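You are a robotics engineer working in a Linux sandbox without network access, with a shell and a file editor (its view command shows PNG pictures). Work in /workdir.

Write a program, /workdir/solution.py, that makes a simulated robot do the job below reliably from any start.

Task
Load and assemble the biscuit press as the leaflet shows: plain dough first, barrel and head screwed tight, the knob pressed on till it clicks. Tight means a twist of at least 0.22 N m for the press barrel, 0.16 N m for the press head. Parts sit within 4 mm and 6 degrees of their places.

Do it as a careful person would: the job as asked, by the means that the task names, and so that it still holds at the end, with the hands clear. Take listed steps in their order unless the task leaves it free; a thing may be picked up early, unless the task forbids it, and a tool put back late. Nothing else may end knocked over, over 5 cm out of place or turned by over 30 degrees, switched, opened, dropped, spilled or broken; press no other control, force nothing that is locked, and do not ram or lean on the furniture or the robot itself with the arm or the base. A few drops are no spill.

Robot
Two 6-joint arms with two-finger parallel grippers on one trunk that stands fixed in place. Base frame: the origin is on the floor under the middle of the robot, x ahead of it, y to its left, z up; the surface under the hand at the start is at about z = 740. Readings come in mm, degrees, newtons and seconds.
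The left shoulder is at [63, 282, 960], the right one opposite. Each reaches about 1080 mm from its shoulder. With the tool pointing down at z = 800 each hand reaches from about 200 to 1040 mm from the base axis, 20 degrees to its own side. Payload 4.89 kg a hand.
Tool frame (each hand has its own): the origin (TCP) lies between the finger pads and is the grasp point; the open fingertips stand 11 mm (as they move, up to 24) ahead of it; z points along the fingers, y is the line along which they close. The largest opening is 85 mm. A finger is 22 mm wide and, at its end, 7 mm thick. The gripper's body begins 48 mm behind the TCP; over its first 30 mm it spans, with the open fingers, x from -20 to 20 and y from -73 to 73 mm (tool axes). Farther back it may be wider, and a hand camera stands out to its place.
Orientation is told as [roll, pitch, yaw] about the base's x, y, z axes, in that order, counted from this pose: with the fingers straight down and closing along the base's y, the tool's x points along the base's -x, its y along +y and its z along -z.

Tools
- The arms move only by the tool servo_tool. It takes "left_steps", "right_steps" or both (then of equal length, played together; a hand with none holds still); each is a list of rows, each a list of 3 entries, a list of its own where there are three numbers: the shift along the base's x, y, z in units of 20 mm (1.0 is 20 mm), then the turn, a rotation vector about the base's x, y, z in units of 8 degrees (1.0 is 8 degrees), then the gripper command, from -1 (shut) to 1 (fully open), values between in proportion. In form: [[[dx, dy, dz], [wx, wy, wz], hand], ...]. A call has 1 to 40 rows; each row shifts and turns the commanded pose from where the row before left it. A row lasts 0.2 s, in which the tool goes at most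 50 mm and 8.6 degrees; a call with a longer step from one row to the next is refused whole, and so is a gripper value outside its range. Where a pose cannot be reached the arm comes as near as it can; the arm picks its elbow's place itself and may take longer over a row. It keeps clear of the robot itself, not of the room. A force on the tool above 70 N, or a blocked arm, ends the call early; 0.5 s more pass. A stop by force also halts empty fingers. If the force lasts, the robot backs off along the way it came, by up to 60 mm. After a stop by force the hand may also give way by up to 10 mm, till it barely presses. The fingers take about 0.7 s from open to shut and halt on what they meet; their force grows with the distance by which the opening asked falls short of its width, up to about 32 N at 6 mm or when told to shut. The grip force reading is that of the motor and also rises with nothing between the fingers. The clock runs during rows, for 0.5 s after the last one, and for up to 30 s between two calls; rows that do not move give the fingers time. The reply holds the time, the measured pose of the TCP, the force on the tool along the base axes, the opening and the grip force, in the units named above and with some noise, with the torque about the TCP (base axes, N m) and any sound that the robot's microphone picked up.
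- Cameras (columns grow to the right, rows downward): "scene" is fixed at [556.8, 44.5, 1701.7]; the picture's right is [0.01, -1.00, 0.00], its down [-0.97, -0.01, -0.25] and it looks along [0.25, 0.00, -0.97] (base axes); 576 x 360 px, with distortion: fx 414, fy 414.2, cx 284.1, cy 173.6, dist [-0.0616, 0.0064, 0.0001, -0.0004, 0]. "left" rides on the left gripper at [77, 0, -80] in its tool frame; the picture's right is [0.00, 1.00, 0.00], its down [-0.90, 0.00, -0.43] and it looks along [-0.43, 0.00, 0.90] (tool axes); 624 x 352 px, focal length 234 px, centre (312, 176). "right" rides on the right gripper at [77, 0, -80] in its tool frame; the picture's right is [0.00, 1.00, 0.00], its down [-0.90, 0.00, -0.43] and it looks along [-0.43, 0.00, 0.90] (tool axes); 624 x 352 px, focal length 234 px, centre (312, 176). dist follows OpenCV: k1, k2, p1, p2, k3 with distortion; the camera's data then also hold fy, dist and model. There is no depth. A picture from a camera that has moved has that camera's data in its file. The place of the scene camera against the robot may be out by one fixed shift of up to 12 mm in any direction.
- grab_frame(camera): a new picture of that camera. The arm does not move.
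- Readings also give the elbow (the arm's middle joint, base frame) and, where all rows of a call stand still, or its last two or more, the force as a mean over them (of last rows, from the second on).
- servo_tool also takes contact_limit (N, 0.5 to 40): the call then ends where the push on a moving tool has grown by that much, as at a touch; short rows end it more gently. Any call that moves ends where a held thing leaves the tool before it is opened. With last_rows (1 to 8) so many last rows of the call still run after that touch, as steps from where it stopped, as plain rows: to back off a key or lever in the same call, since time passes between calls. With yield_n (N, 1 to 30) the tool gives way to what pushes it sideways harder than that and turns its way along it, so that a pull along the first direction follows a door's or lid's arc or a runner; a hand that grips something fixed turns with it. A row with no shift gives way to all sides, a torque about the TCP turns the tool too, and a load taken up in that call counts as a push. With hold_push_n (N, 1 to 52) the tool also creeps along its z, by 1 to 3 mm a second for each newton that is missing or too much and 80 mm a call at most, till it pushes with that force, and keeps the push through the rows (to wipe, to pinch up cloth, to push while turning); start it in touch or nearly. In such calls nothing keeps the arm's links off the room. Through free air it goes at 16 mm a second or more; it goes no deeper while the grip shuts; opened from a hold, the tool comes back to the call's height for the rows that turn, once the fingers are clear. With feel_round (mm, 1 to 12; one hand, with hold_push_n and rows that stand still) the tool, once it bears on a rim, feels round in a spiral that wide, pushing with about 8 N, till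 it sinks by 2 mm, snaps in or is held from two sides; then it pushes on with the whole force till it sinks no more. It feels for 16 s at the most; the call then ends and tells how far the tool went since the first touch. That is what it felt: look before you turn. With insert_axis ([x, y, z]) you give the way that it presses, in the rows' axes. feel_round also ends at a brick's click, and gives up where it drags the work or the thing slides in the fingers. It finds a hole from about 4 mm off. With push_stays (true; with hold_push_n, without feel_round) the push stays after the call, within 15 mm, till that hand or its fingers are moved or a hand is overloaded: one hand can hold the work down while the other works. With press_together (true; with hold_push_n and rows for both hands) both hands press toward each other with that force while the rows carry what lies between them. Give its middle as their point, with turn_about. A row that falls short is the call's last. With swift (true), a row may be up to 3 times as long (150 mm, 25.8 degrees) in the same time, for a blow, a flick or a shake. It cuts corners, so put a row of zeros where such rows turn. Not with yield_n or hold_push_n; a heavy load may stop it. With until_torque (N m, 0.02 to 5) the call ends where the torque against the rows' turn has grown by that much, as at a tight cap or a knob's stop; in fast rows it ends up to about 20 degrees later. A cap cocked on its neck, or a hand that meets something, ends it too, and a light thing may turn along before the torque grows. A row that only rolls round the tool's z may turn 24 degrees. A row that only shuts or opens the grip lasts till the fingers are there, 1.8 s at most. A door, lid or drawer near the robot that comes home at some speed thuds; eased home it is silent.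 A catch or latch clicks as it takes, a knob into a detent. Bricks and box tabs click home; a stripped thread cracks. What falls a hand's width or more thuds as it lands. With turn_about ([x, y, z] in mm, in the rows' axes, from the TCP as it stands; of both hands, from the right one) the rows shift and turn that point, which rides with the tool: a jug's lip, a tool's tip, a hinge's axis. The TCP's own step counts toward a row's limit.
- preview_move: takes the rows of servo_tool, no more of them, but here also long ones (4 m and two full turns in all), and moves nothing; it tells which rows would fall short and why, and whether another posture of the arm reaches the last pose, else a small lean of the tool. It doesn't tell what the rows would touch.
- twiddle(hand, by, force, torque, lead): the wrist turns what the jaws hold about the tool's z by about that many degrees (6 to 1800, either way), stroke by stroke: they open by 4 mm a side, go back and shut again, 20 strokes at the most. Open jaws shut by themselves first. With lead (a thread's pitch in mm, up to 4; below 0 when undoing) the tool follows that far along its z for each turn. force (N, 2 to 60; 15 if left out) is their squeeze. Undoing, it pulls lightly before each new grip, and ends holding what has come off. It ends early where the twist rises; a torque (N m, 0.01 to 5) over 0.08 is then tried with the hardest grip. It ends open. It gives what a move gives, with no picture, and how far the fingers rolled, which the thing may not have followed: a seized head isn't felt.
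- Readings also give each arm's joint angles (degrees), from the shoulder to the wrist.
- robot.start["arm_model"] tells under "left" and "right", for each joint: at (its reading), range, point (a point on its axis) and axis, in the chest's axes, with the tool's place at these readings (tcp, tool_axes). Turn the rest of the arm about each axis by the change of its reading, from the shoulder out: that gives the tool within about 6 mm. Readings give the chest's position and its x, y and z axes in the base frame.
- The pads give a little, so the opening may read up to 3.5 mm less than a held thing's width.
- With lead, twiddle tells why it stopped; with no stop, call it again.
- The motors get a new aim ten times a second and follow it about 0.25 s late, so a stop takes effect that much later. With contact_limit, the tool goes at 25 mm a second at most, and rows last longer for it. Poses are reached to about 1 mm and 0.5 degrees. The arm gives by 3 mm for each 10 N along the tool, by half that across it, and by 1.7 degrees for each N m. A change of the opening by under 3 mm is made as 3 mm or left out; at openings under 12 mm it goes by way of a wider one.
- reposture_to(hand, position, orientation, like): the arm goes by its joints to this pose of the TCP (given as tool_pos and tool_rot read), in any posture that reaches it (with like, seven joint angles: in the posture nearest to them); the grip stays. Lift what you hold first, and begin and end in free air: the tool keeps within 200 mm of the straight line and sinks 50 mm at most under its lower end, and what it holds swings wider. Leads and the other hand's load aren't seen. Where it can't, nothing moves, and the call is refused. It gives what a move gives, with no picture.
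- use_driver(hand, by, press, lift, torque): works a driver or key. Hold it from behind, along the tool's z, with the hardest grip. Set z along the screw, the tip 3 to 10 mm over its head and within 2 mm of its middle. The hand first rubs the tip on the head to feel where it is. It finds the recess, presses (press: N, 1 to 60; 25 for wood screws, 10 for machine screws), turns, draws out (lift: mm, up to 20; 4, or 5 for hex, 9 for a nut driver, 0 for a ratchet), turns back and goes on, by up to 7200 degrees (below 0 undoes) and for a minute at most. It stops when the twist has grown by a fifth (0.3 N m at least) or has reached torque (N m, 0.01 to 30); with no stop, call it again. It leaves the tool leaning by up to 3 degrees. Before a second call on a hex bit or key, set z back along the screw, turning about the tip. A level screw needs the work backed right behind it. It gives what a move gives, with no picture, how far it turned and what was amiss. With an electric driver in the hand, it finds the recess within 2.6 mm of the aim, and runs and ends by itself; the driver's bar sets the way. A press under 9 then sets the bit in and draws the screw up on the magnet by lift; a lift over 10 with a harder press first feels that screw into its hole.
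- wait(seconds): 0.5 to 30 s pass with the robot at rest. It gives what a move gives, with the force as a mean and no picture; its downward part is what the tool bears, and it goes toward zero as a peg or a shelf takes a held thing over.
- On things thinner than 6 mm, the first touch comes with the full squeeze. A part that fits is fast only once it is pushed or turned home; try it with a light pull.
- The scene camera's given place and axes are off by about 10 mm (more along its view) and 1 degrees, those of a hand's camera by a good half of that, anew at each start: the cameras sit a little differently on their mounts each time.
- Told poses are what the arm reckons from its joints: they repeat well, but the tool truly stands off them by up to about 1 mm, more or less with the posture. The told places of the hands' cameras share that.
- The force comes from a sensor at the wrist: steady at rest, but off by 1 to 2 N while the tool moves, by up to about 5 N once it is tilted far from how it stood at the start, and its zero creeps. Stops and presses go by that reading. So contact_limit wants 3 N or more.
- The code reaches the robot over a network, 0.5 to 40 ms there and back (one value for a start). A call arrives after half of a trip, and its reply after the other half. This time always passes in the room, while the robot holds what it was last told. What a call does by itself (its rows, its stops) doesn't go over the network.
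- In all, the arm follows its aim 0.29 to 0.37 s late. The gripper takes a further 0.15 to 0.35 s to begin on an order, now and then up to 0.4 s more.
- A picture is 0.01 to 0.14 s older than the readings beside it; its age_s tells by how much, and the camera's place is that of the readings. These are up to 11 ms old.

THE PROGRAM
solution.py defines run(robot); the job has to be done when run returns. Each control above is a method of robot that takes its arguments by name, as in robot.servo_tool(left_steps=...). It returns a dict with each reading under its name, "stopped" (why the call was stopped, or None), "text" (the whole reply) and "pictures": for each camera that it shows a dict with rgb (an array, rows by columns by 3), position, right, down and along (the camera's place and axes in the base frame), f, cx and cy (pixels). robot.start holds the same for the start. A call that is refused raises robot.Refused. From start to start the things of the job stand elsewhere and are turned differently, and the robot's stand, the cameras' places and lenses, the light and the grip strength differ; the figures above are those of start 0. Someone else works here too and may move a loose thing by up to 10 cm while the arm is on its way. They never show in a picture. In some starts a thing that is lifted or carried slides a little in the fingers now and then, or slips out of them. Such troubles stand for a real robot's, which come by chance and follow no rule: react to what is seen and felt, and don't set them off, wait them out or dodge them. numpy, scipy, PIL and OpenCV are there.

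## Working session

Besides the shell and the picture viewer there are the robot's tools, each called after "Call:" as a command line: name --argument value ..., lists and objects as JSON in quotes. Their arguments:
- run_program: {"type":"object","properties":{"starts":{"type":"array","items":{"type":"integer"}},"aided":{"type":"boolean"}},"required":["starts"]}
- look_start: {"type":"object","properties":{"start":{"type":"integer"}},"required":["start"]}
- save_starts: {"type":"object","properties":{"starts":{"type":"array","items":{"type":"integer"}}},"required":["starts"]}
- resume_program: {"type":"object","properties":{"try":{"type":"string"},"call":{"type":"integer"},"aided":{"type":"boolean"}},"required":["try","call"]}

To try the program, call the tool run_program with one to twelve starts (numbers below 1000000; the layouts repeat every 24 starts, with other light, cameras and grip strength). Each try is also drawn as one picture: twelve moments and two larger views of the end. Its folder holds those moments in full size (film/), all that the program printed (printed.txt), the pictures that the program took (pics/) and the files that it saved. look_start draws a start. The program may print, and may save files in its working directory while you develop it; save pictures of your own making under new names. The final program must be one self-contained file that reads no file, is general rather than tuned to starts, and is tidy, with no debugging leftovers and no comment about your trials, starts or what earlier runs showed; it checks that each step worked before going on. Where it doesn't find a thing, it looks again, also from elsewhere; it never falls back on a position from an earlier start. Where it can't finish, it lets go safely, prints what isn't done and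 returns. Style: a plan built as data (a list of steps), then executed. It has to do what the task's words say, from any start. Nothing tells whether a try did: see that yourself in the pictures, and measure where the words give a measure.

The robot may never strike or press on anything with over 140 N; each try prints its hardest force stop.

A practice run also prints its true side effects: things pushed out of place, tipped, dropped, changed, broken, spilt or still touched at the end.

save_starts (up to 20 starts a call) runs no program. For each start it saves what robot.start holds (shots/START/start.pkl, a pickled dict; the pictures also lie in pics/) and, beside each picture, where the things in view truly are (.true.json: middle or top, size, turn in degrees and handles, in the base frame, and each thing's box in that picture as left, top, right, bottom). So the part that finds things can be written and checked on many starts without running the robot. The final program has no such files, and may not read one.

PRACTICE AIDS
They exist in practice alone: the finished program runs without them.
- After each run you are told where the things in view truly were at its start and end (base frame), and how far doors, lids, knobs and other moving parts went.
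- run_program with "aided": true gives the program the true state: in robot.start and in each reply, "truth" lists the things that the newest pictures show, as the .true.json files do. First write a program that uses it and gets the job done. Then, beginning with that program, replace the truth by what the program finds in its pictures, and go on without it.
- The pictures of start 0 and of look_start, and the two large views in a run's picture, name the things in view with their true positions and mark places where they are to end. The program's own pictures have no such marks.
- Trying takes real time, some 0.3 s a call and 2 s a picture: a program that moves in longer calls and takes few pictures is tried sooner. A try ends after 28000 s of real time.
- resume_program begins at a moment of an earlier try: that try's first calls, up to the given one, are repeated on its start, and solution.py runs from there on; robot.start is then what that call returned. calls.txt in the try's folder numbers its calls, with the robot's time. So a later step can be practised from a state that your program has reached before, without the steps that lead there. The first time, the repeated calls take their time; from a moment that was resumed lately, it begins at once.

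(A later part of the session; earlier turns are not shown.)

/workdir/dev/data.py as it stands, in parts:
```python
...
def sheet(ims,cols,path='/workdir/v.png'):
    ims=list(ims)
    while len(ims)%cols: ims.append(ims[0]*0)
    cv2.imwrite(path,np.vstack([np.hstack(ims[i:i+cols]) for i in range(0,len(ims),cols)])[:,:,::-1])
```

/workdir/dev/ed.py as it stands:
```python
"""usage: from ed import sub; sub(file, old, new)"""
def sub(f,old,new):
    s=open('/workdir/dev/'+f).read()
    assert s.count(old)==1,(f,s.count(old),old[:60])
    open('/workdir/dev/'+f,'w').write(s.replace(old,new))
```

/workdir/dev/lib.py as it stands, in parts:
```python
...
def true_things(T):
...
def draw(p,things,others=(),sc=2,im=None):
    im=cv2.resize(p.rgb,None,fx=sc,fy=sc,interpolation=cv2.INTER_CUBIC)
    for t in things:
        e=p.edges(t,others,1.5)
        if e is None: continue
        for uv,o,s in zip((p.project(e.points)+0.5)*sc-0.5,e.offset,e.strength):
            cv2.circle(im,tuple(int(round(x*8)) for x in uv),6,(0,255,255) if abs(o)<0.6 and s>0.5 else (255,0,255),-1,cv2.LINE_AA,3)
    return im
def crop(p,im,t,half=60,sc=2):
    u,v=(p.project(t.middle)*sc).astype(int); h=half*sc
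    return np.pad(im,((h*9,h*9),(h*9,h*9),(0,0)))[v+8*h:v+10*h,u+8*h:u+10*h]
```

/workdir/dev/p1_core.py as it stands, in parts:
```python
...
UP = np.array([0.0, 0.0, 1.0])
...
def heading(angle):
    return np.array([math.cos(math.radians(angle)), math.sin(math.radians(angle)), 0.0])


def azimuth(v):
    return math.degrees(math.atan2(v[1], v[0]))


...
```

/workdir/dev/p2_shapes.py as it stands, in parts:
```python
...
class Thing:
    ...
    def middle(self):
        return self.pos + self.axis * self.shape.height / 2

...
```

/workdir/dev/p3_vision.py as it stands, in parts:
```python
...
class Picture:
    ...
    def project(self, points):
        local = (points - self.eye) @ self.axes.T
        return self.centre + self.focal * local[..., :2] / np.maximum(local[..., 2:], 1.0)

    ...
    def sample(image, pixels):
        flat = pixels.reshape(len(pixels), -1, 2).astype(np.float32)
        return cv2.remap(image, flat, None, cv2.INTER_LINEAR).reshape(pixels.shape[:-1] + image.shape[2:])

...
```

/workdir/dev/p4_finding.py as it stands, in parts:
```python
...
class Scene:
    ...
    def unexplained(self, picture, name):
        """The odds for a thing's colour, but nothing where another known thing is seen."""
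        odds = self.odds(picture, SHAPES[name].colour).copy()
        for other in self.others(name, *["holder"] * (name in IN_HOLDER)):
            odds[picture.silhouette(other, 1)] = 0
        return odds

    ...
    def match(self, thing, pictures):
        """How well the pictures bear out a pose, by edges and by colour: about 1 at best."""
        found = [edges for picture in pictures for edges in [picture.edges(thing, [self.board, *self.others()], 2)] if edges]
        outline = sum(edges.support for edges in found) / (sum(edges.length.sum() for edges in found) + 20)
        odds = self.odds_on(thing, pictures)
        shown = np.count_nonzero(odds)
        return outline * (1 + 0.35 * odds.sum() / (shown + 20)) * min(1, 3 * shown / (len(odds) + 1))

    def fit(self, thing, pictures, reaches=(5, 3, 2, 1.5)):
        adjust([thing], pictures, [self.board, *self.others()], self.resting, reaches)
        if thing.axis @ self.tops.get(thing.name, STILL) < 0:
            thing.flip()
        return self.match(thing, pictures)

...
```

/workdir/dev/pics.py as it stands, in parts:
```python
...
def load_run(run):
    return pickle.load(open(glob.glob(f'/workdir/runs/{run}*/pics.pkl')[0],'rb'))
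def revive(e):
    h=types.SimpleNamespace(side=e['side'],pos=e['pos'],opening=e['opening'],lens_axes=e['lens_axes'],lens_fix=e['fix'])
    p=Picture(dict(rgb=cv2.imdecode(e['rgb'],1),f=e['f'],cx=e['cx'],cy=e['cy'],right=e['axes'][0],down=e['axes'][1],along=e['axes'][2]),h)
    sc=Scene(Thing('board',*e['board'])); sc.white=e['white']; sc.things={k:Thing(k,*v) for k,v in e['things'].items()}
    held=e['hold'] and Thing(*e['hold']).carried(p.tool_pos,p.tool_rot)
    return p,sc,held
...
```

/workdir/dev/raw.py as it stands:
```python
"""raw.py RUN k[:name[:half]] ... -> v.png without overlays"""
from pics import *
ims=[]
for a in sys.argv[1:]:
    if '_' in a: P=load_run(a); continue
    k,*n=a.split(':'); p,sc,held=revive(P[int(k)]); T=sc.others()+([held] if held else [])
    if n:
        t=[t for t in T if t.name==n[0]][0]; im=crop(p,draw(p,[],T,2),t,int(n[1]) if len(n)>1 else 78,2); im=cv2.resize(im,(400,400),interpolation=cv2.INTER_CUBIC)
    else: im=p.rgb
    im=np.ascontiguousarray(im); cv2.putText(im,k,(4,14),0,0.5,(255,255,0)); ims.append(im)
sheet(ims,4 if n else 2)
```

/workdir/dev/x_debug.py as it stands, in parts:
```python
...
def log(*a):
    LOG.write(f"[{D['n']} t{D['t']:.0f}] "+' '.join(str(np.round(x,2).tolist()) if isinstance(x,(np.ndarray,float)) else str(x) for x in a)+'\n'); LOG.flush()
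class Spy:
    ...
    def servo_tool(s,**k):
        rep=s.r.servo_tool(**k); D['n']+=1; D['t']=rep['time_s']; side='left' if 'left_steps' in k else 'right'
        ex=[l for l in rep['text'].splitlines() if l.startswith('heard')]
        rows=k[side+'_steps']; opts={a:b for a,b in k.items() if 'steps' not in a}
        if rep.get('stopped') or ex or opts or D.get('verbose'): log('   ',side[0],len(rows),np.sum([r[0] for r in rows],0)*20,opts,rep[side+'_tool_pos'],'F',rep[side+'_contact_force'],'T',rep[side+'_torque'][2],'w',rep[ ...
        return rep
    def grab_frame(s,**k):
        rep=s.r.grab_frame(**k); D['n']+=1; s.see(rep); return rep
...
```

Call:
run_program --starts '[0,2,1]' --aided true

```text
start 0: the program ran to its end; ended at 1154 s after 789 calls; force stops 0; side effects: none; picture: runs/028_start0/film.png
truly, at the start (base frame, mm): biscuit press foot middle [757.0, 8.0, 765.0], turned 174.0 degrees; star disc middle [859.0, 270.0, 793.0], turned -92.0 degrees; plain dough log middle [930.0, 83.0, 769.0], turned -39.0 degrees; cocoa dough log middle [675.0, -147.0, 769.0], turned -2.0 degrees; press piston middle [922.0, -167.0, 765.0], turned -106.0 degrees; press rod middle [857.0, 200.0, 813.0], turned -92.0 degrees; press barrel middle [761.0, 142.0, 776.0], turned 52.0 degrees; press head middle [892.0, -44.0, 765.0], turned -43.0 degrees; press knob middle [846.0, -151.0, 764.0], turned -56.0 degrees; beech holder middle [858.0, 240.0, 772.0], turned -92.0 degrees; green prep board middle [813.0, 81.0, 746.0], turned -92.0 degrees
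truly, at the end (base frame, mm): biscuit press foot middle [719.0, -6.0, 765.0], turned 162.0 degrees; plain dough log middle [719.0, -7.0, 788.0], turned -44.0 degrees; cocoa dough log middle [675.0, -147.0, 769.0], turned -2.0 degrees; press piston middle [922.0, -168.0, 765.0], turned -106.0 degrees; press rod middle [857.0, 200.0, 813.0], turned -92.0 degrees; press barrel middle [719.0, -6.0, 820.0], turned -151.0 degrees; press head middle [892.0, -44.0, 765.0], turned -43.0 degrees; press knob middle [846.0, -151.0, 764.0], turned -56.0 degrees; door middle [200.0, 722.0, 999.0], turned to 0.0 degrees (shut 0.0, open 100.0)
truly, parts that move: door turns from 0 (shut) to 100 (open) degrees: 0 at the start, 0 to 0 on the way, 0 at the end
done: stand the foot within reach
done: lay the disc in the foot
done: screw the barrel on
barrel tightened with 0.39 N m
done: tighten the barrel
load the plain dough: the plain dough is not to be seen in the barrel
load the plain dough: the plain is not in sight
load the plain dough: the plain is not in sight
load the plain dough: the plain is not in sight
load the plain dough: the plain is not in sight
NOT DONE: load the plain dough
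NOT DONE: load the cocoa dough
NOT DONE: put the piston in
NOT DONE: screw the head on
NOT DONE: tighten the head
NOT DONE: put the rod in
NOT DONE: press the knob on

start 2: the program ran to its end; ended at 1056 s after 738 calls; force stops 0; side effects: none; picture: runs/028_start2/film.png
truly, at the start (base frame, mm): biscuit press foot middle [779.0, -33.0, 765.0], turned -21.0 degrees; star disc middle [854.0, 237.0, 793.0], turned -93.0 degrees; plain dough log middle [669.0, -38.0, 769.0], turned 25.0 degrees; cocoa dough log middle [673.0, -204.0, 769.0], turned -22.0 degrees; press piston middle [772.0, -137.0, 765.0], turned -19.0 degrees; press rod middle [851.0, 167.0, 813.0], turned -93.0 degrees; press barrel middle [768.0, 121.0, 802.0], turned -93.0 degrees; press head middle [907.0, 3.0, 765.0], turned -141.0 degrees; press knob middle [811.0, -246.0, 764.0], turned 17.0 degrees; green prep board middle [805.0, 49.0, 746.0], turned -93.0 degrees; beech holder middle [853.0, 207.0, 772.0], turned -93.0 degrees
truly, at the end (base frame, mm): biscuit press foot middle [780.0, -1.0, 765.0], turned -25.0 degrees; cocoa dough log middle [673.0, -204.0, 769.0], turned -22.0 degrees; press piston middle [772.0, -137.0, 765.0], turned -19.0 degrees; press rod middle [851.0, 167.0, 813.0], turned -93.0 degrees; press barrel middle [780.0, -1.0, 820.0], turned 41.0 degrees; press head middle [907.0, 3.0, 765.0], turned -141.0 degrees; press knob middle [811.0, -246.0, 764.0], turned 17.0 degrees; door middle [200.0, 672.0, 999.0], turned to 0.0 degrees (shut 0.0, open 100.0)
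truly, parts that move: door turns from 0 (shut) to 100 (open) degrees: 0 at the start, 0 to 0 on the way, 0 at the end
done: stand the foot within reach
done: lay the disc in the foot
done: screw the barrel on
barrel tightened with 0.49 N m
done: tighten the barrel
load the plain dough: the plain dough is not to be seen in the barrel
load the plain dough: the plain dough is not to be seen in the barrel
load the plain dough: the plain is not in sight
load the plain dough: the plain is not in sight
load the plain dough: the plain is not in sight
NOT DONE: load the plain dough
NOT DONE: load the cocoa dough
NOT DONE: put the piston in
NOT DONE: screw the head on
NOT DONE: tighten the head
NOT DONE: put the rod in
NOT DONE: press the knob on

start 1: the program ran to its end; ended at 27 s after 22 calls; force stops 0; side effects: none; picture: runs/028_start1/film.png
truly, at the start (base frame, mm): biscuit press foot middle [890.0, -54.0, 765.0], turned 135.0 degrees; star disc middle [898.0, 172.0, 793.0], turned -91.0 degrees; plain dough log middle [963.0, 157.0, 769.0], turned 99.0 degrees; cocoa dough log middle [764.0, -30.0, 769.0], turned -63.0 degrees; press piston middle [781.0, -251.0, 765.0], turned -105.0 degrees; press rod middle [897.0, 102.0, 813.0], turned -91.0 degrees; press barrel middle [816.0, 53.0, 802.0], turned -91.0 degrees; press head middle [930.0, -313.0, 765.0], turned -80.0 degrees; press knob middle [844.0, -277.0, 764.0], turned -75.0 degrees; beech holder middle [898.0, 142.0, 772.0], turned -91.0 degrees
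truly, at the end (base frame, mm): biscuit press foot middle [890.0, -54.0, 765.0], turned 135.0 degrees; star disc middle [898.0, 172.0, 793.0], turned -91.0 degrees; plain dough log middle [963.0, 157.0, 769.0], turned 99.0 degrees; cocoa dough log middle [764.0, -30.0, 769.0], turned -63.0 degrees; press piston middle [781.0, -251.0, 765.0], turned -105.0 degrees; press rod middle [897.0, 102.0, 813.0], turned -91.0 degrees; press barrel middle [816.0, 53.0, 802.0], turned -91.0 degrees; press head middle [930.0, -313.0, 765.0], turned -80.0 degrees; press knob middle [844.0, -277.0, 764.0], turned -75.0 degrees
stand the foot within reach: the left hand has no free way to [ 500.  378. 1060.]
stand the foot within reach: the left hand has no free way to [ 500.  378. 1060.]
stand the foot within reach: the left hand has no free way to [ 500.  378. 1060.]
stand the foot within reach: the left hand has no free way to [ 500.  378. 1060.]
stand the foot within reach: the left hand has no free way to [ 500.  378. 1060.]
NOT DONE: stand the foot within reach
NOT DONE: lay the disc in the foot
NOT DONE: screw the barrel on
NOT DONE: tighten the barrel
NOT DONE: load the plain dough
NOT DONE: load the cocoa dough
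NOT DONE: put the piston in
NOT DONE: screw the head on
NOT DONE: tighten the head
NOT DONE: put the rod in
NOT DONE: press the knob on
while drawing back: the left hand has no free way to [ 500.  378. 1060.]
```

```bash
cd /workdir/dev; cat ../runs/028_start0/log.txt | cut -c1-170 | sed -n '14,200p' | head -110; cat ../runs/028_start1/log.txt | head -5
```

```text
[82 t121] search foot [15] 2 [716.0, -3.0, 766.0] err [1.1, 0.6, 0.5] tilt 0.0/0 m=0.75 0.5s
[148 t191] == end stand the foot within reach True cpu 14s [-6.07, 1.71, -7.1, -0.44, -0.02, 0.08] [0.24, 0.09, -1.28, 0.42, 0.2, -0.35]
[156 t209] search disc [33] 2 [860.0, 269.0, 793.0] err [0.9, -0.7, 0.0] tilt 0.0/0 m=1.02 0.3s
[156 t209] pick disc left [859.91, 269.31, 811.24] yaw 30 slant 0 lean 0.0 open 65.2 cost 1.66
[163 t219]     l 10 [0.0, -0.2, -36.06] {'contact_limit': 5} [859.3, 269.6, 811.5] F [-0.2, 0.0, 0.4] T 0.02 w 65.1 0.1  []
[168 t224]   load disc pic 36 seen-exp [0.0, -0.05, 0.35] [0.1, -0.23, 0.0] true-exp [0.75, 0.21, -1.0] 1 col [(83, 114)]
[169 t226] picked w 47.7 in hand [0.3, 0.0, 18.8] [0.0, -0.0, -1.0]
[174 t232]   load disc pic 37 seen-exp [0.05, -0.11, 0.73] [0.02, -1.39, 0.0] true-exp [0.03, 0.01, -0.7] 1 col [(32, 32)]
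[174 t232]   press pic 37 l [714.97, -4.7] shift [-0.05, 0.18] err [-0.0, -0.7, 0.5] tilt 0.0/0
[177 t236]     l 4 [0.0, 0.0, -6.91] {'contact_limit': 3} [715.4, -4.8, 801.0] F [-0.7, -0.7, 1.0] T 0.02 w 47.7 31.6 in row 4 (left hand): the force on the tool changed 
[179 t239]     l 2 [0.0, 0.0, -2.61] {'contact_limit': 3} [715.4, -4.8, 801.0] F [-0.6, -0.5, 1.0] T 0.01 w 47.7 32.1 in row 2 (left hand): the force on the tool changed 
[186 t251]     l 18 [0.0, 0.0, -34.77] {'contact_limit': 3} [715.1, -4.5, 794.8] F [-0.5, 0.2, 0.9] T 0.04 w 0.0 22.3 in row 18 (left hand): the force on the tool changed
[188 t253]     l 3 [0.0, 0.0, -4.57] {'contact_limit': 3} [715.2, -4.5, 794.8] F [-0.1, 0.1, 0.7] T 0.03 w 0.0 21.9 in row 3 (left hand): the force on the tool changed by
[190 t256] touch disc 0.53
[190 t256] == end lay the disc in the foot True cpu 1s
[195 t264]   truth moved star disc [715.0, -5.0, 811.0] [715.0, -4.0, 769.0] 0
[198 t269] search barrel [38] 2 MISSING 0.7s
[198 t269] survey
[247 t349] search barrel [50] 2 [777.0, 161.0, 776.0] err [2.5, 1.1, -0.8] tilt 89.8/90 m=0.52 0.5s
[247 t349] pick barrel left [782.82, 155.19, 787.72] yaw -43 slant 30 lean 60.0 open 64.8 cost 65.36
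[254 t361]     l 9 [-0.06, 0.45, -35.98] {'contact_limit': 5} [782.2, 155.4, 787.8] F [-0.6, -0.6, 0.7] T -0.03 w 64.8 0.0  []
[258 t365]   load barrel pic 53 seen-exp [0.7, 0.03, -0.3] [-0.08, -0.14, 0.13] true-exp [0.7, -0.11, 0.57] 90 col [(90, 91)]
[259 t367] picked w 48.1 in hand [45.45, -0.0, 39.19] [-0.87, 0.0, -0.49]
[263 t372]   load barrel pic 54 seen-exp [-0.76, 0.12, 0.35] [-0.0, 1.59, 0.01] true-exp [0.79, 0.42, 0.21] 1 col [(70, 85)]
[266 t376]     l 7 [0.0, 0.0, -12.92] {'contact_limit': 3} [712.9, 173.6, 812.1] F [-0.6, 0.0, -0.8] T 0.02 w 48.1 30.9 in row 6 (left hand): the force on the tool change
[268 t378]     l 4 [0.0, 0.0, -7.62] {'contact_limit': 3} [712.9, 173.6, 812.1] F [-1.0, 0.0, -0.6] T 0.06 w 48.1 31.0 in row 3 (left hand): the force on the tool changed
[271 t382] set down barrel [722.26, 164.28, 754.58] 0.1
[276 t389]   truth moved press barrel [721.0, 165.0, 841.0] [722.0, 165.0, 802.0] 0
[279 t395] search barrel [55] 2 [723.0, 164.0, 802.0] err [0.7, -0.7, -0.0] tilt 0.0/0 m=0.89 0.5s
[279 t395] pick barrel left [722.73, 164.27, 845.3] yaw 0 slant 0 lean 0.0 open 64.8 cost 1.34
[285 t403]     l 10 [0.24, 0.55, -36.1] {'contact_limit': 5} [722.1, 164.9, 845.4] F [-0.6, -0.6, 0.2] T 0.01 w 65.1 0.0  []
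[290 t408]   load barrel pic 58 seen-exp [-0.77, -0.22, 1.1] [-0.21, 0.45, -0.0] true-exp [-0.09, 0.02, -0.01] 0 col [(101, 110)]
[291 t410] picked w 48.1 in hand [-0.69, -0.0, 93.61] [0.01, 0.0, -1.0]
[295 t414]   load barrel pic 59 seen-exp [-0.69, -0.23, 1.0] [-0.2, 0.51, -0.0] true-exp [0.05, 0.83, -0.31] 0 col [(73, 76)]
[295 t414]   press pic 59 l [715.21, -4.76] shift [-0.7, -0.54] err [0.2, -0.8, 0.5] tilt 0.0/0
[307 t428]     l 10 [0.0, 0.0, -9.37] {'contact_limit': 4} [717.1, -4.7, 872.2] F [-1.2, 0.0, 0.5] T 0.03 w 48.1 32.0 in row 9 (left hand): the force on the tool changed 
[309 t430]     l 6 [0.0, 0.0, -5.17] {'contact_limit': 4} [717.2, -5.3, 872.2] F [-1.0, 0.4, 0.4] T 0.05 w 48.1 31.4 in row 4 (left hand): the force on the tool changed b
[311 t433]     l 4 [0.0, 0.0, 0.0] {'hold_push_n': 12.0} [717.3, -5.5, 871.6] F [-3.5, 1.8, 11.2] T 0.02 w 48.1 31.4  []
[312 t440]     l 32 [0.0, 0.0, 0.0] {'hold_push_n': 12.0, 'until_torque': 0.15} [718.4, -6.2, 868.9] F [0.1, -1.7, 9.0] T 0.05 w 48.1 32.3  []
[317 t450]     l 4 [0.0, 0.0, 0.0] {'hold_push_n': 12.0} [717.1, -5.5, 867.4] F [-2.9, 0.6, 11.8] T -0.01 w 48.8 31.9  []
[318 t459]     l 32 [0.0, 0.0, 0.0] {'hold_push_n': 12.0, 'until_torque': 0.15} [717.7, -6.0, 863.9] F [-2.8, 1.0, 13.3] T 0.07 w 48.5 30.5  []
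[323 t469]     l 4 [0.0, 0.0, 0.0] {'hold_push_n': 12.0} [717.5, -5.5, 861.9] F [-3.6, 0.9, 11.9] T -0.03 w 48.8 32.0  []
[324 t476]     l 32 [0.0, 0.0, 0.0] {'hold_push_n': 12.0, 'until_torque': 0.15} [717.5, -5.7, 858.7] F [-3.6, 1.1, 11.9] T 0.04 w 48.8 31.2  []
[329 t486]     l 4 [0.0, 0.0, 0.0] {'hold_push_n': 12.0} [717.3, -5.9, 857.1] F [-3.4, 0.7, 12.0] T -0.04 w 48.8 31.9  []
[330 t490]     l 32 [0.0, 0.0, 0.0] {'hold_push_n': 12.0, 'until_torque': 0.15} [718.2, -6.3, 856.1] F [0.3, -0.2, -0.1] T -0.01 w 48.8 31.4 in row 16 (left hand): the to
[332 t492] == end screw the barrel on True cpu 12s
[332 t492] steady right [721.84, -14.11, 829.33] 115 75 [4.0, 61.0, 59.0, 67.0, 25.0, 35.0]
[336 t497]   truth moved press barrel [716.0, -4.0, 860.0] [718.0, -6.0, 820.0] 0
[336 t497]   press pic 60 l [718.03, -6.32] shift [-0.17, -0.02] err [0.0, -0.3, 0.5] tilt 0.0/0
[337 t500]     l 15 [-0.27, -0.32, -59.98] {'contact_limit': 5} [718.4, -5.9, 863.2] F [-0.4, -0.1, 0.4] T 0.01 w 65.1 0.2  []
[344 t509] steady right [721.67, -14.14, 829.32] 115 75 [4.0, 61.0, 59.0, 67.0, 25.0, 35.0]
[348 t520]     r 12 [-17.53, 39.46, -11.58] {'contact_limit': 5} [721.7, -14.3, 828.9] F [-1.1, 1.6, 0.7] T 0.02 w 85.1 0.1  []
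[354 t528]     l 3 [0.0, 0.0, 0.0] {} [717.8, -5.9, 912.2] F [-1.6, 0.8, -5.3] T 0.18 w 48.8 31.6  []
[355 t529]     l 3 [0.0, 0.0, 0.0] {} [717.8, -5.9, 912.1] F [-0.8, -0.5, -5.8] T 0.21 w 48.8 31.4  []
[356 t530]     l 3 [0.0, 0.0, 0.0] {} [718.0, -5.9, 912.2] F [-0.7, -1.3, -6.5] T 0.35 w 48.8 31.6  []
[357 t532]     l 3 [0.0, 0.0, 0.0] {} [718.1, -5.9, 912.2] F [-0.2, -0.7, -6.3] T 0.35 w 48.8 31.5  []
[358 t533]     l 3 [0.0, 0.0, 0.0] {} [718.2, -5.9, 912.2] F [-0.5, -1.1, -5.8] T 0.35 w 48.8 31.9  []
[359 t534]     l 3 [0.0, 0.0, 0.0] {} [718.3, -5.9, 912.2] F [-0.9, -0.9, -6.2] T 0.36 w 48.8 31.7  []
[360 t536]     l 3 [0.0, 0.0, 0.0] {} [718.2, -5.9, 912.2] F [-0.8, -0.3, -5.6] T 0.38 w 48.8 31.7  []
[361 t537]     l 3 [0.0, 0.0, 0.0] {} [718.2, -5.9, 912.4] F [-1.2, -0.2, -5.5] T 0.35 w 48.8 31.5  []
[362 t538]     l 3 [0.0, 0.0, 0.0] {} [718.3, -5.9, 912.5] F [-1.1, -0.1, -5.4] T 0.32 w 48.8 31.3  []
[363 t539]     l 3 [0.0, 0.0, 0.0] {} [718.3, -5.9, 912.6] F [-1.1, -0.3, -5.9] T 0.28 w 48.8 30.9  []
[364 t541]     l 3 [0.0, 0.0, 0.0] {} [718.3, -5.7, 912.6] F [-0.8, -0.6, -5.6] T 0.23 w 48.8 30.8  []
[365 t542]     l 3 [0.0, 0.0, 0.0] {} [718.0, -5.7, 912.6] F [-1.3, -0.4, -5.2] T 0.21 w 48.5 30.5  []
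[366 t543]     l 3 [0.0, 0.0, 0.0] {} [717.9, -5.4, 912.4] F [-1.8, 0.6, -3.7] T 0.22 w 48.5 30.3  []
[367 t545]     l 3 [0.0, 0.0, 0.0] {} [718.0, -5.3, 912.8] F [-1.5, -0.1, -5.6] T 0.24 w 48.5 30.2  []
[368 t546]     l 3 [0.0, 0.0, 0.0] {} [718.1, -6.0, 912.6] F [-0.8, 1.4, -3.3] T 0.23 w 48.5 29.6  []
[369 t547]     l 3 [0.0, 0.0, 0.0] {} [718.0, -5.6, 912.5] F [-0.7, 0.4, -3.3] T 0.41 w 48.1 29.7  []
[372 t555]     l 18 [0.0, 0.0, -54.0] {'contact_limit': 4} [718.5, -6.0, 864.9] F [-0.7, 0.0, -0.9] T 0.02 w 48.1 29.3 in row 18 (left hand): the force on the tool change
[374 t558]     l 3 [0.0, 0.0, -6.4] {'contact_limit': 4} [718.6, -6.0, 864.9] F [-0.7, -0.3, -1.2] T 0.02 w 48.1 30.1 in row 3 (left hand): the force on the tool changed 
[379 t568] == end tighten the barrel True cpu 0s
[389 t581] search plain [61] 2 [930.0, 83.0, 769.0] err [-0.1, -0.1, 0.5] tilt 0.0/0 m=1.15 0.5s
[389 t581] pick plain left [927.86, 82.9, 792.42] yaw 0 slant 8 lean 8.0 open 56.6 cost 9.17
[395 t590]     l 10 [0.75, -0.45, -36.49] {'contact_limit': 5} [928.3, 83.0, 792.2] F [-0.5, -0.1, 0.4] T 0.01 w 57.4 0.1  []
[401 t595]   load plain pic 64 seen-exp [-3.08, -0.02, 3.39] [0.0, -3.14, -0.0] true-exp [-0.74, 0.88, 0.6] 0 col [(81, 89)]
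[402 t597] picked w 33.7 in hand [3.89, -0.0, 41.37] [-0.14, 0.0, -0.99]
[407 t604]   load plain pic 65 seen-exp [-3.06, 0.01, 3.31] [-0.01, -2.61, 0.0] true-exp [-1.23, 0.29, -0.14] 0 col [(55, 61)]
[407 t604]   press pic 65 l [719.11, -6.47] shift [1.08, -0.15] err [0.1, -0.5, 0.5] tilt 0.0/0
[409 t608]     l 10 [0.0, 0.0, -18.24] {'contact_limit': 3} [717.3, -6.6, 897.1] F [-1.8, -0.2, 0.4] T 0.01 w 33.7 2.6  []
[410 t609]     l 1 [0.0, 0.0, 0.0] {} [717.3, -6.6, 897.5] F [-1.2, -0.1, 0.5] T 0.01 w 56.2 0.1  ['heard: thud']
[415 t613]   truth moved plain dough log [719.0, -6.0, 918.0] [719.0, -7.0, 788.0] 0
[415 t613]   press pic 66 l [718.5, -6.89] shift [-0.61, -0.42] err [-0.5, -0.9, 0.5] tilt 0.0/0
[415 t613] !! TROUBLE <run_path>.Trouble: the plain dough is not to be seen in the barrel
[419 t619] survey
[462 t679] search plain [67] 10 MISSING 1.7s
[483 t713] search plain [67] 15 MISSING 2.8s
[509 t747] search plain [67] 21 MISSING 3.8s
[509 t747] !! TROUBLE <run_path>.Trouble: the plain is not in sight
[513 t756] survey
[555 t814] search plain [88] 10 MISSING 1.6s
[573 t839] search plain [88] 15 MISSING 3.1s
[599 t874] search plain [88] 21 MISSING 4.1s
[599 t874] !! TROUBLE <run_path>.Trouble: the plain is not in sight
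[603 t883] survey
[645 t941] search plain [109] 10 MISSING 1.9s
[664 t968] search plain [109] 15 MISSING 3.9s
[689 t1005] search plain [109] 21 MISSING 4.9s
[689 t1005] !! TROUBLE <run_path>.Trouble: the plain is not in sight
[693 t1015] survey
[735 t1073] search plain [130] 10 MISSING 1.8s
[754 t1100] search plain [130] 15 MISSING 3.7s
[781 t1139] search plain [130] 21 MISSING 4.6s
[781 t1139] !! TROUBLE <run_path>.Trouble: the plain is not in sight
[785 t1148] == end load the plain dough False cpu 67s
[0 t0] survey
[0 t0] !! TROUBLE <run_path>.Trouble: the left hand has no free way to [ 500.  378. 1060.]
[4 t5] survey
[4 t5] !! TROUBLE <run_path>.Trouble: the left hand has no free way to [ 500.  378. 1060.]
[8 t10] survey
```

```bash
cd /workdir/dev; grep -E "press pic|TROUBLE|steady|T 0.[1-9]" ../runs/028_start2/log.txt | cut -c1-150 | head -30; head -14 ../runs/028_start0/log.txt | cut -c1-170; python pics.py 028_start0 64 65 66 38
```

```text
[165 t217]   press pic 35 l [780.32, -0.67] shift [0.15, -0.03] err [0.3, 0.3, 0.5] tilt 0.0/0
[217 t280]   press pic 40 l [780.27, -0.57] shift [-0.05, 0.1] err [0.3, 0.4, 0.5] tilt 0.0/0
[254 t356] steady right [783.95, -9.3, 829.32] 110 75 [4.0, 67.0, 48.0, 69.0, 22.0, 42.0]
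[258 t360]   press pic 41 l [780.22, -1.46] shift [-0.78, -0.26] err [0.2, 0.5, 0.5] tilt 0.0/0
[262 t369] steady right [783.17, -9.57, 829.31] 110 75 [4.0, 66.0, 49.0, 69.0, 22.0, 42.0]
[278 t392]     l 3 [0.0, 0.0, 0.0] {} [780.8, -1.5, 912.4] F [1.2, -0.6, -4.8] T 0.29 w 48.3 43.6  []
[279 t394]     l 3 [0.0, 0.0, 0.0] {} [780.6, -1.3, 912.5] F [1.2, -0.3, -3.9] T 0.42 w 48.3 43.3  []
[325 t458]   press pic 46 r [780.28, -1.25] shift [0.06, 0.22] err [0.3, -0.2, 0.5] tilt 0.0/0
[334 t468]   press pic 47 r [780.09, -1.16] shift [-0.19, 0.08] err [0.1, -0.2, 0.5] tilt 0.0/0
[334 t468] !! TROUBLE <run_path>.Trouble: the plain dough is not to be seen in the barrel
[415 t580]   press pic 62 r [780.26, -1.28] shift [-0.05, -0.33] err [0.3, -0.3, 0.5] tilt 0.0/0
[431 t595]   press pic 63 r [780.19, -1.0] shift [-0.07, 0.29] err [0.2, 0.0, 0.5] tilt 0.0/0
[431 t595] !! TROUBLE <run_path>.Trouble: the plain dough is not to be seen in the barrel
[536 t757] !! TROUBLE <run_path>.Trouble: the plain is not in sight
[626 t879] !! TROUBLE <run_path>.Trouble: the plain is not in sight
[730 t1046] !! TROUBLE <run_path>.Trouble: the plain is not in sight
[0 t0] survey
[46 t72]   truth moved biscuit press foot [757.0, 8.0, 765.0] [709.0, -54.0, 765.0] 0
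[46 t72]   truth moved press barrel [761.0, 142.0, 776.0] [774.0, 160.0, 777.0] 90
[49 t77] search foot [10] 2 [710.0, -53.0, 765.0] err [0.7, 1.0, 0.5] tilt 0.0/0 m=0.90 0.5s
[49 t77] pick foot right [709.71, -53.04, 788.42] yaw 0 slant 0 lean 0.0 open 80.4 cost 1.32
[55 t87]     r 10 [-0.48, 0.29, -36.38] {'contact_limit': 5} [710.0, -53.8, 788.7] F [0.0, 0.4, -0.3] T 0.01 w 80.3 0.1  []
[62 t93]   load foot pic 13 seen-exp [-0.2, 0.21, 0.95] [0.04, -0.5, -0.0] true-exp [0.71, -0.33, 0.49] 0 col [(90, 107)]
[63 t95] picked w 63.3 in hand [0.05, 0.0, 36.01] [-0.0, -0.0, -1.0]
[67 t99]   load foot pic 14 seen-exp [-0.01, 0.25, 0.77] [-0.02, -0.09, 0.0] true-exp [0.81, -0.82, -0.41] 0 col [(92, 107)]
[70 t103]     r 7 [0.0, 0.0, -12.51] {'contact_limit': 3} [716.2, -4.0, 788.3] F [-0.4, 0.4, -2.1] T 0.0 w 63.3 31.0 in row 7 (right hand): the force on the tool changed 
[72 t105]     r 3 [0.0, 0.0, -5.41] {'contact_limit': 3} [716.3, -3.9, 788.3] F [-0.4, 0.2, -2.0] T 0.0 w 63.3 32.1 in row 3 (right hand): the force on the tool changed b
[75 t110] set down foot [716.36, -4.09, 752.29] 0.32
[79 t115]   truth moved biscuit press foot [716.0, -4.0, 806.0] [715.0, -4.0, 765.0] 0
[82 t121] search foot [15] 2 [716.0, -3.0, 766.0] err [1.1, 0.6, 0.5] tilt 0.0/0 m=0.75 0.5s
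```

View /workdir/v.png

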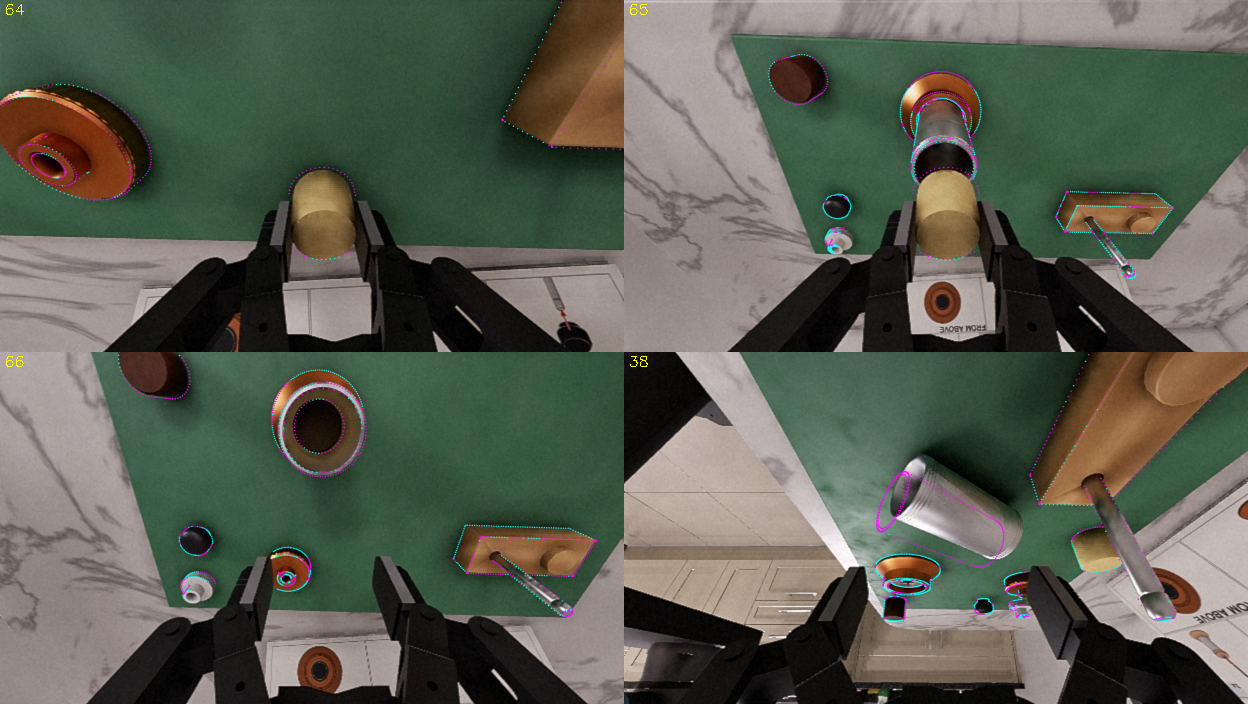

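```bash
cd /workdir/dev; python - <<'E'
from pics import *
ims=[]
for run,ks in (('028_start0',(66,)),('028_start2',(47,63))):
    P=load_run(run)
    for k in ks:
        p,sc,_=revive(P[k]); log=Thing('plain',sc.things['foot'].pos+18*UP)
        face = log.pos + 35 * UP + [radius * heading(angle) for radius in (4, 8, 12) for angle in range(0, 360, 30)]
        v=p.sample(p.rgb,p.project(face)); print(run,k,v.mean(0),v.std(0),sc.white[p.hand.side],P[k]['truth']['plain dough log'])
        im=crop(p,cv2.resize(p.rgb,None,fx=2,fy=2),log,70,2); ims.append(cv2.resize(np.uint8(255*(im/255.)**0.5),(400,400)))
sheet(ims,3)
E
sed -n '/end tighten/,$p' ../runs/028_start2/log.txt | cut -c1-180 | head -24
```

```text
028_start0 66 [23.86111111 14.63888889  6.36111111] [6.47281828 4.95621259 2.63684131] [163. 150. 147.] {'name': 'plain dough log', 'centre': [719.0, -7.0, 788.0], 'size': [41.0, 41.0, 35.0], 'yaw': -44.0, 'tilt': 0, 'foot_top_z': [770.0, 805.0]}
028_start2 47 [110.16666667 105.30555556 109.05555556] [64.31886711 61.98333981 63.77649534] [166. 156. 153.] {'name': 'plain dough log', 'centre': [672.0, -25.0, 769.0], 'size': [41.0, 41.0, 35.0], 'yaw': 27.0, 'tilt': 0, 'foot_top_z': [752.0, 787.0]}
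028_start2 63 [36.91666667 26.36111111 13.97222222] [11.37828097  9.15044862  5.54519868] [166. 156. 153.] {'name': 'plain dough log', 'centre': [782.0, -1.0, 788.0], 'size': [41.0, 41.0, 35.0], 'yaw': 27.0, 'tilt': 0, 'foot_top_z': [770.0, 805.0]}
[290 t415] == end tighten the barrel True cpu 0s
[299 t431] search plain [42] 2 [669.0, -38.0, 769.0] err [-0.4, 0.4, 0.5] tilt 0.0/0 m=1.12 0.4s
[299 t431] pick plain right [668.65, -37.56, 792.56] yaw 0 slant 0 lean 0.0 open 56.6 cost 1.02
[305 t440]     r 10 [-0.87, -0.68, -36.34] {'contact_limit': 5} [667.7, -38.3, 792.6] F [-0.3, 0.3, 0.1] T 0.0 w 56.2 0.0  []
[319 t451]   load plain pic 45 seen-exp [-2.0, -0.0, 1.85] [0.01, -3.73, -0.0] true-exp [-1.37, -0.41, 0.5] 0 col [(90, 92)]
[320 t453]     r 6 [0.0, 0.0, 70.0] {} [667.4, -37.7, 862.1] F [0.4, 0.2, -0.7] T -0.02 w 34.6 0.0 in row 6 (right hand): the held thing left the tool; the commanded  []
[321 t454] picked w 34.6 in hand [0.41, -0.0, 40.81] [-0.0, 0.0, -1.0]
[325 t458]   load plain pic 46 seen-exp [-0.54, -0.01, -2.63] [0.01, -0.3, -0.0] true-exp [108.44, -23.72, 146.96] 0 col [(0, 47)]
[325 t458]   press pic 46 r [780.28, -1.25] shift [0.06, 0.22] err [0.3, -0.2, 0.5] tilt 0.0/0
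[328 t462]     r 7 [0.0, 0.0, -13.78] {'contact_limit': 3} [781.2, -1.1, 897.0] F [0.2, 0.1, 0.1] T 0.0 w 34.6 0.0  []
[334 t468]   press pic 47 r [780.09, -1.16] shift [-0.19, 0.08] err [0.1, -0.2, 0.5] tilt 0.0/0
[334 t468] !! TROUBLE <run_path>.Trouble: the plain dough is not to be seen in the barrel
[338 t473] survey
[390 t553] search plain [58] 2 [672.0, -24.0, 769.0] err [-0.1, 0.7, 0.5] tilt 0.0/0 m=1.13 0.4s
[390 t553] pick plain right [671.86, -24.3, 792.56] yaw 0 slant 0 lean 0.0 open 56.6 cost 1.03
[396 t562]     r 9 [-0.1, -0.01, -35.74] {'contact_limit': 5} [671.8, -24.5, 792.2] F [-0.1, 0.0, 0.2] T 0.0 w 56.2 0.0  []
[410 t574]   load plain pic 61 seen-exp [-1.6, -0.05, 1.63] [0.02, -3.7, 0.0] true-exp [-0.71, -0.1, 0.49] 0 col [(87, 90)]
[411 t576] picked w 35.0 in hand [-0.77, 0.0, 40.8] [0.0, -0.0, -1.0]
[415 t580]   load plain pic 62 seen-exp [-2.07, -0.02, 2.6] [0.0, -3.12, 0.0] true-exp [-0.67, 0.08, -0.2] 0 col [(43, 47)]
[415 t580]   press pic 62 r [780.26, -1.28] shift [-0.05, -0.33] err [0.3, -0.3, 0.5] tilt 0.0/0
[425 t590]     r 9 [0.0, 0.0, -17.06] {'contact_limit': 3} [780.1, -1.2, 897.6] F [-0.1, 0.0, -0.2] T 0.0 w 35.0 1.2  []
[431 t595]   truth moved plain dough log [781.0, -1.0, 918.0] [782.0, -1.0, 788.0] 0
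[431 t595]   press pic 63 r [780.19, -1.0] shift [-0.07, 0.29] err [0.2, 0.0, 0.5] tilt 0.0/0
[431 t595] !! TROUBLE <run_path>.Trouble: the plain dough is not to be seen in the barrel
```

View /workdir/v.png

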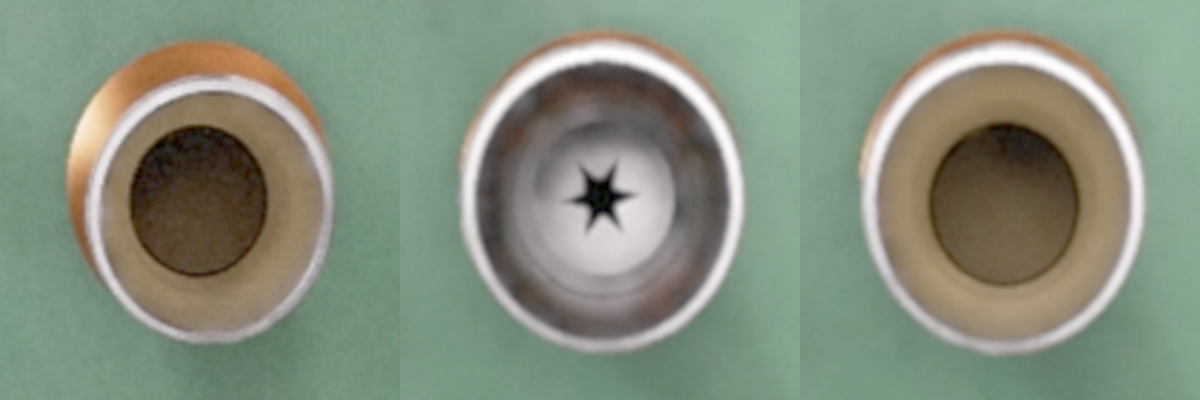

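```bash
cd /workdir; cat > solution.py <<'E'
def run(robot):
    def s(rows,**k):
        r=robot.servo_tool(right_steps=rows,**k)
        print(round((rows[0][2]+1)*42.5,1),r['right_tool_pos'],'F',r['right_contact_force'],r['right_gripper_width'],r['right_grasp_force'],(r['stopped'] or '')[:50])
        return r
    Z=[0,0,0]
    for w in (44,40,36.5,33,29.5):
        s([[Z,Z,w/42.5-1]]); s([[Z,Z,w/42.5-1]]*3)
    s([[[0,0,0.6],Z,w/42.5-1]]*4); s([[Z,Z,w/42.5-1]]*20); s([[[0,0,-0.6],Z,w/42.5-1]]*4)
    s([[Z,Z,0.5]]); s([[[0,0,0.6],Z,0.5]]*8)
    print([o for o in robot.grab_frame(camera='right')['truth'] if 'plain' in o['name']])
E
cd dev; python - <<'E'
from pics import *
P=load_run('028_start0')
pics=[revive(P[k])[0] for k in (38,39)]; sc=revive(P[38])[1]; old=sc.things.pop('barrel')
print(P[38]['truth']['press barrel'])
for src in (sc.by_colour,):
    for t in src('barrel',pics):
        a=(t.middle.round(),round(azimuth(t.axis)),round(t.tilt)); m=sc.fit(t,pics); print(a,'->',t.middle.round(1),round(azimuth(t.axis)),round(t.tilt),round(m,2))
t=true_things(P[38]['truth'])['barrel']; print(sc.match(t,pics)); print(sc.fit(t,pics),t.middle,azimuth(t.axis))
ims=[draw(p,[t],[],1) for p in pics]+[np.uint8(np.clip(sc.unexplained(p,'barrel')*50+128,0,255))[...,None].repeat(3,-1) for p in pics]
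sheet(ims,2)
E
```

```text
{'name': 'press barrel', 'centre': [774.0, 160.0, 777.0], 'size': [49.0, 49.0, 100.0], 'yaw': 52.0, 'tilt': 90, 'foot_top_z': [742.0, 811.0]}
(array([764., 157., 776.]), -34, 90) -> [766.4 158.  776.5] -29 90 0.21
(array([766., 156., 776.]), 141, 90) -> [769.8 154.5 776.6] -39 90 0.27
(array([750., 169., 776.]), -3, 90) -> [748.  167.7 776.4] -6 90 0.08
(array([732., 154., 807.]), -99, 27) -> [726.8 143.  802. ] 166 0 0.13
(array([733., 151., 807.]), -92, 27) -> [729.4 142.  802. ] -173 0 0.11
0.8005068640030357
0.9625211204862488 [774.6665012  159.20045554 776.6273119 ] -38.02397331928628
```

Call:
resume_program --try "028_start2" --call 305 --aided true

```text
start 2: the program ran to its end; ended at 463 s after 16 calls; force stops 0; side effects: none; picture: runs/029_start2/film.png
truly, at the start (base frame, mm): biscuit press foot middle [779.0, -33.0, 765.0], turned -21.0 degrees; star disc middle [854.0, 237.0, 793.0], turned -93.0 degrees; plain dough log middle [669.0, -38.0, 769.0], turned 25.0 degrees; cocoa dough log middle [673.0, -204.0, 769.0], turned -22.0 degrees; press piston middle [772.0, -137.0, 765.0], turned -19.0 degrees; press rod middle [851.0, 167.0, 813.0], turned -93.0 degrees; press barrel middle [768.0, 121.0, 802.0], turned -93.0 degrees; press head middle [907.0, 3.0, 765.0], turned -141.0 degrees; press knob middle [811.0, -246.0, 764.0], turned 17.0 degrees; green prep board middle [805.0, 49.0, 746.0], turned -93.0 degrees; beech holder middle [853.0, 207.0, 772.0], turned -93.0 degrees
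truly, at the end (base frame, mm): biscuit press foot middle [780.0, -1.0, 765.0], turned -25.0 degrees; star disc middle [780.0, -2.0, 769.0], turned -100.0 degrees; plain dough log middle [668.0, -38.0, 769.0], turned 25.0 degrees; cocoa dough log middle [673.0, -204.0, 769.0], turned -22.0 degrees; press piston middle [772.0, -137.0, 765.0], turned -19.0 degrees; press rod middle [851.0, 167.0, 813.0], turned -93.0 degrees; press barrel middle [780.0, -1.0, 820.0], turned 41.0 degrees; press head middle [907.0, 3.0, 765.0], turned -141.0 degrees; press knob middle [811.0, -246.0, 764.0], turned 17.0 degrees; green prep board middle [805.0, 49.0, 746.0], turned -93.0 degrees; door lever middle [489.0, 672.0, 1021.0], turned to -0.0 degrees (shut 0.0, open 40.0); beech holder middle [853.0, 207.0, 772.0], turned -93.0 degrees; door middle [200.0, 672.0, 999.0], turned to 0.0 degrees (shut 0.0, open 100.0)
truly, parts that move: door turns from 0 (shut) to 100 (open) degrees: 0 at the start, 0 to 0 on the way, 0 at the end; door lever turns from 0 (shut) to 40 (open) degrees: -0 at the start, -0 to -0 on the way, -0 at the end
44.0 [667.7, -38.4, 792.8] F [-0.2, 0.0, -0.5] 44.5 0.1 
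44.0 [667.7, -38.4, 792.8] F [-0.2, -0.3, -0.3] 44.5 0.1 
40.0 [667.7, -38.4, 792.8] F [-0.2, 0.1, -0.3] 40.3 0.1 
40.0 [667.7, -38.4, 792.8] F [-0.1, -0.1, -0.5] 40.3 0.1 
36.5 [667.7, -38.4, 792.9] F [-0.1, 0.1, 0.0] 36.9 1.0 
36.5 [667.7, -38.4, 792.9] F [-0.5, -0.2, -0.3] 36.5 1.2 
33.0 [667.7, -38.4, 793.1] F [0.0, -0.2, 0.4] 33.4 2.2 
33.0 [667.7, -38.4, 793.1] F [-0.3, 0.1, 0.3] 33.4 2.3 
29.5 [667.8, -38.2, 793.2] F [-0.4, 0.1, 0.0] 31.2 6.2 
29.5 [667.8, -38.2, 793.2] F [-0.1, 0.1, 0.5] 31.2 6.5 
29.5 [667.4, -38.2, 841.2] F [-0.2, 0.3, -0.7] 31.2 6.4 
29.5 [667.4, -38.2, 841.1] F [0.1, 0.0, -0.7] 31.2 6.2 
29.5 [667.3, -38.0, 793.1] F [-0.5, 0.3, 1.3] 31.2 6.7 
63.8 [667.3, -38.0, 793.1] F [-0.3, 0.0, 0.4] 63.5 0.2 
63.8 [666.7, -38.4, 888.8] F [-0.2, 0.1, -0.3] 63.5 0.0 
[{'name': 'plain dough log', 'centre': [668.0, -38.0, 769.0], 'size': [41.0, 41.0, 35.0], 'yaw': 25.0, 'tilt': 0, 'foot_top_z': [752.0, 787.0]}]
```

View /workdir/v.png

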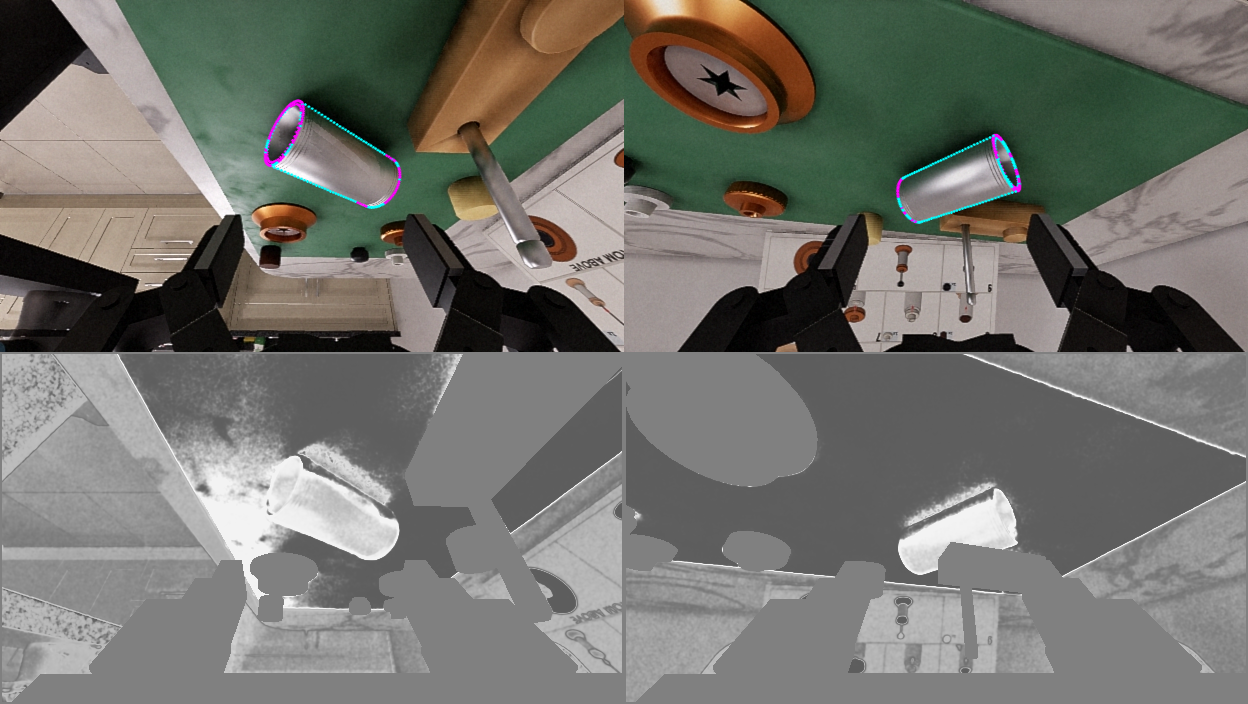

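```bash
cd /workdir/dev; ls ../runs | tail -5
grep -n "def search" -A16 p4_finding.py; grep -n "TOP_GUESS\|until_torque" p*.py
```

```text
027_start0
028_start0
028_start1
028_start2
029_start2
223:    def search(self, name, pictures):
224-        """Looks for a thing that is not among the known ones, and adds it if it is found."""
225-        best, best_match = None, GOOD_MATCH
226-        solid = self.others(*["holder"] * (name in IN_HOLDER))
227-        for source in (self.in_holder, self.by_colour, self.by_rims):
228-            for thing in source(name, pictures):
229-                match = self.fit(thing, pictures)
230-                if match > best_match and all(other.distance(thing.placed(thing.shape.skin)).min() > -3 for other in solid):
231-                    best, best_match = thing, match
232-            if best_match > GOOD_MATCH + 0.15:
233-                break
234-        if best:
235-            self.things[name] = best
p4_finding.py:22:TOP_GUESS = heading(-55) + 3 * UP  # until more is known, the end that points this way is taken for the top
p4_finding.py:60:        self.tops = dict.fromkeys(TWO_ENDED, TOP_GUESS)
p6_steps.py:243:        seated = not hand.roll(-stroke, stride=10, hold_push_n=SCREW_PUSH, until_torque=0.15)
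```

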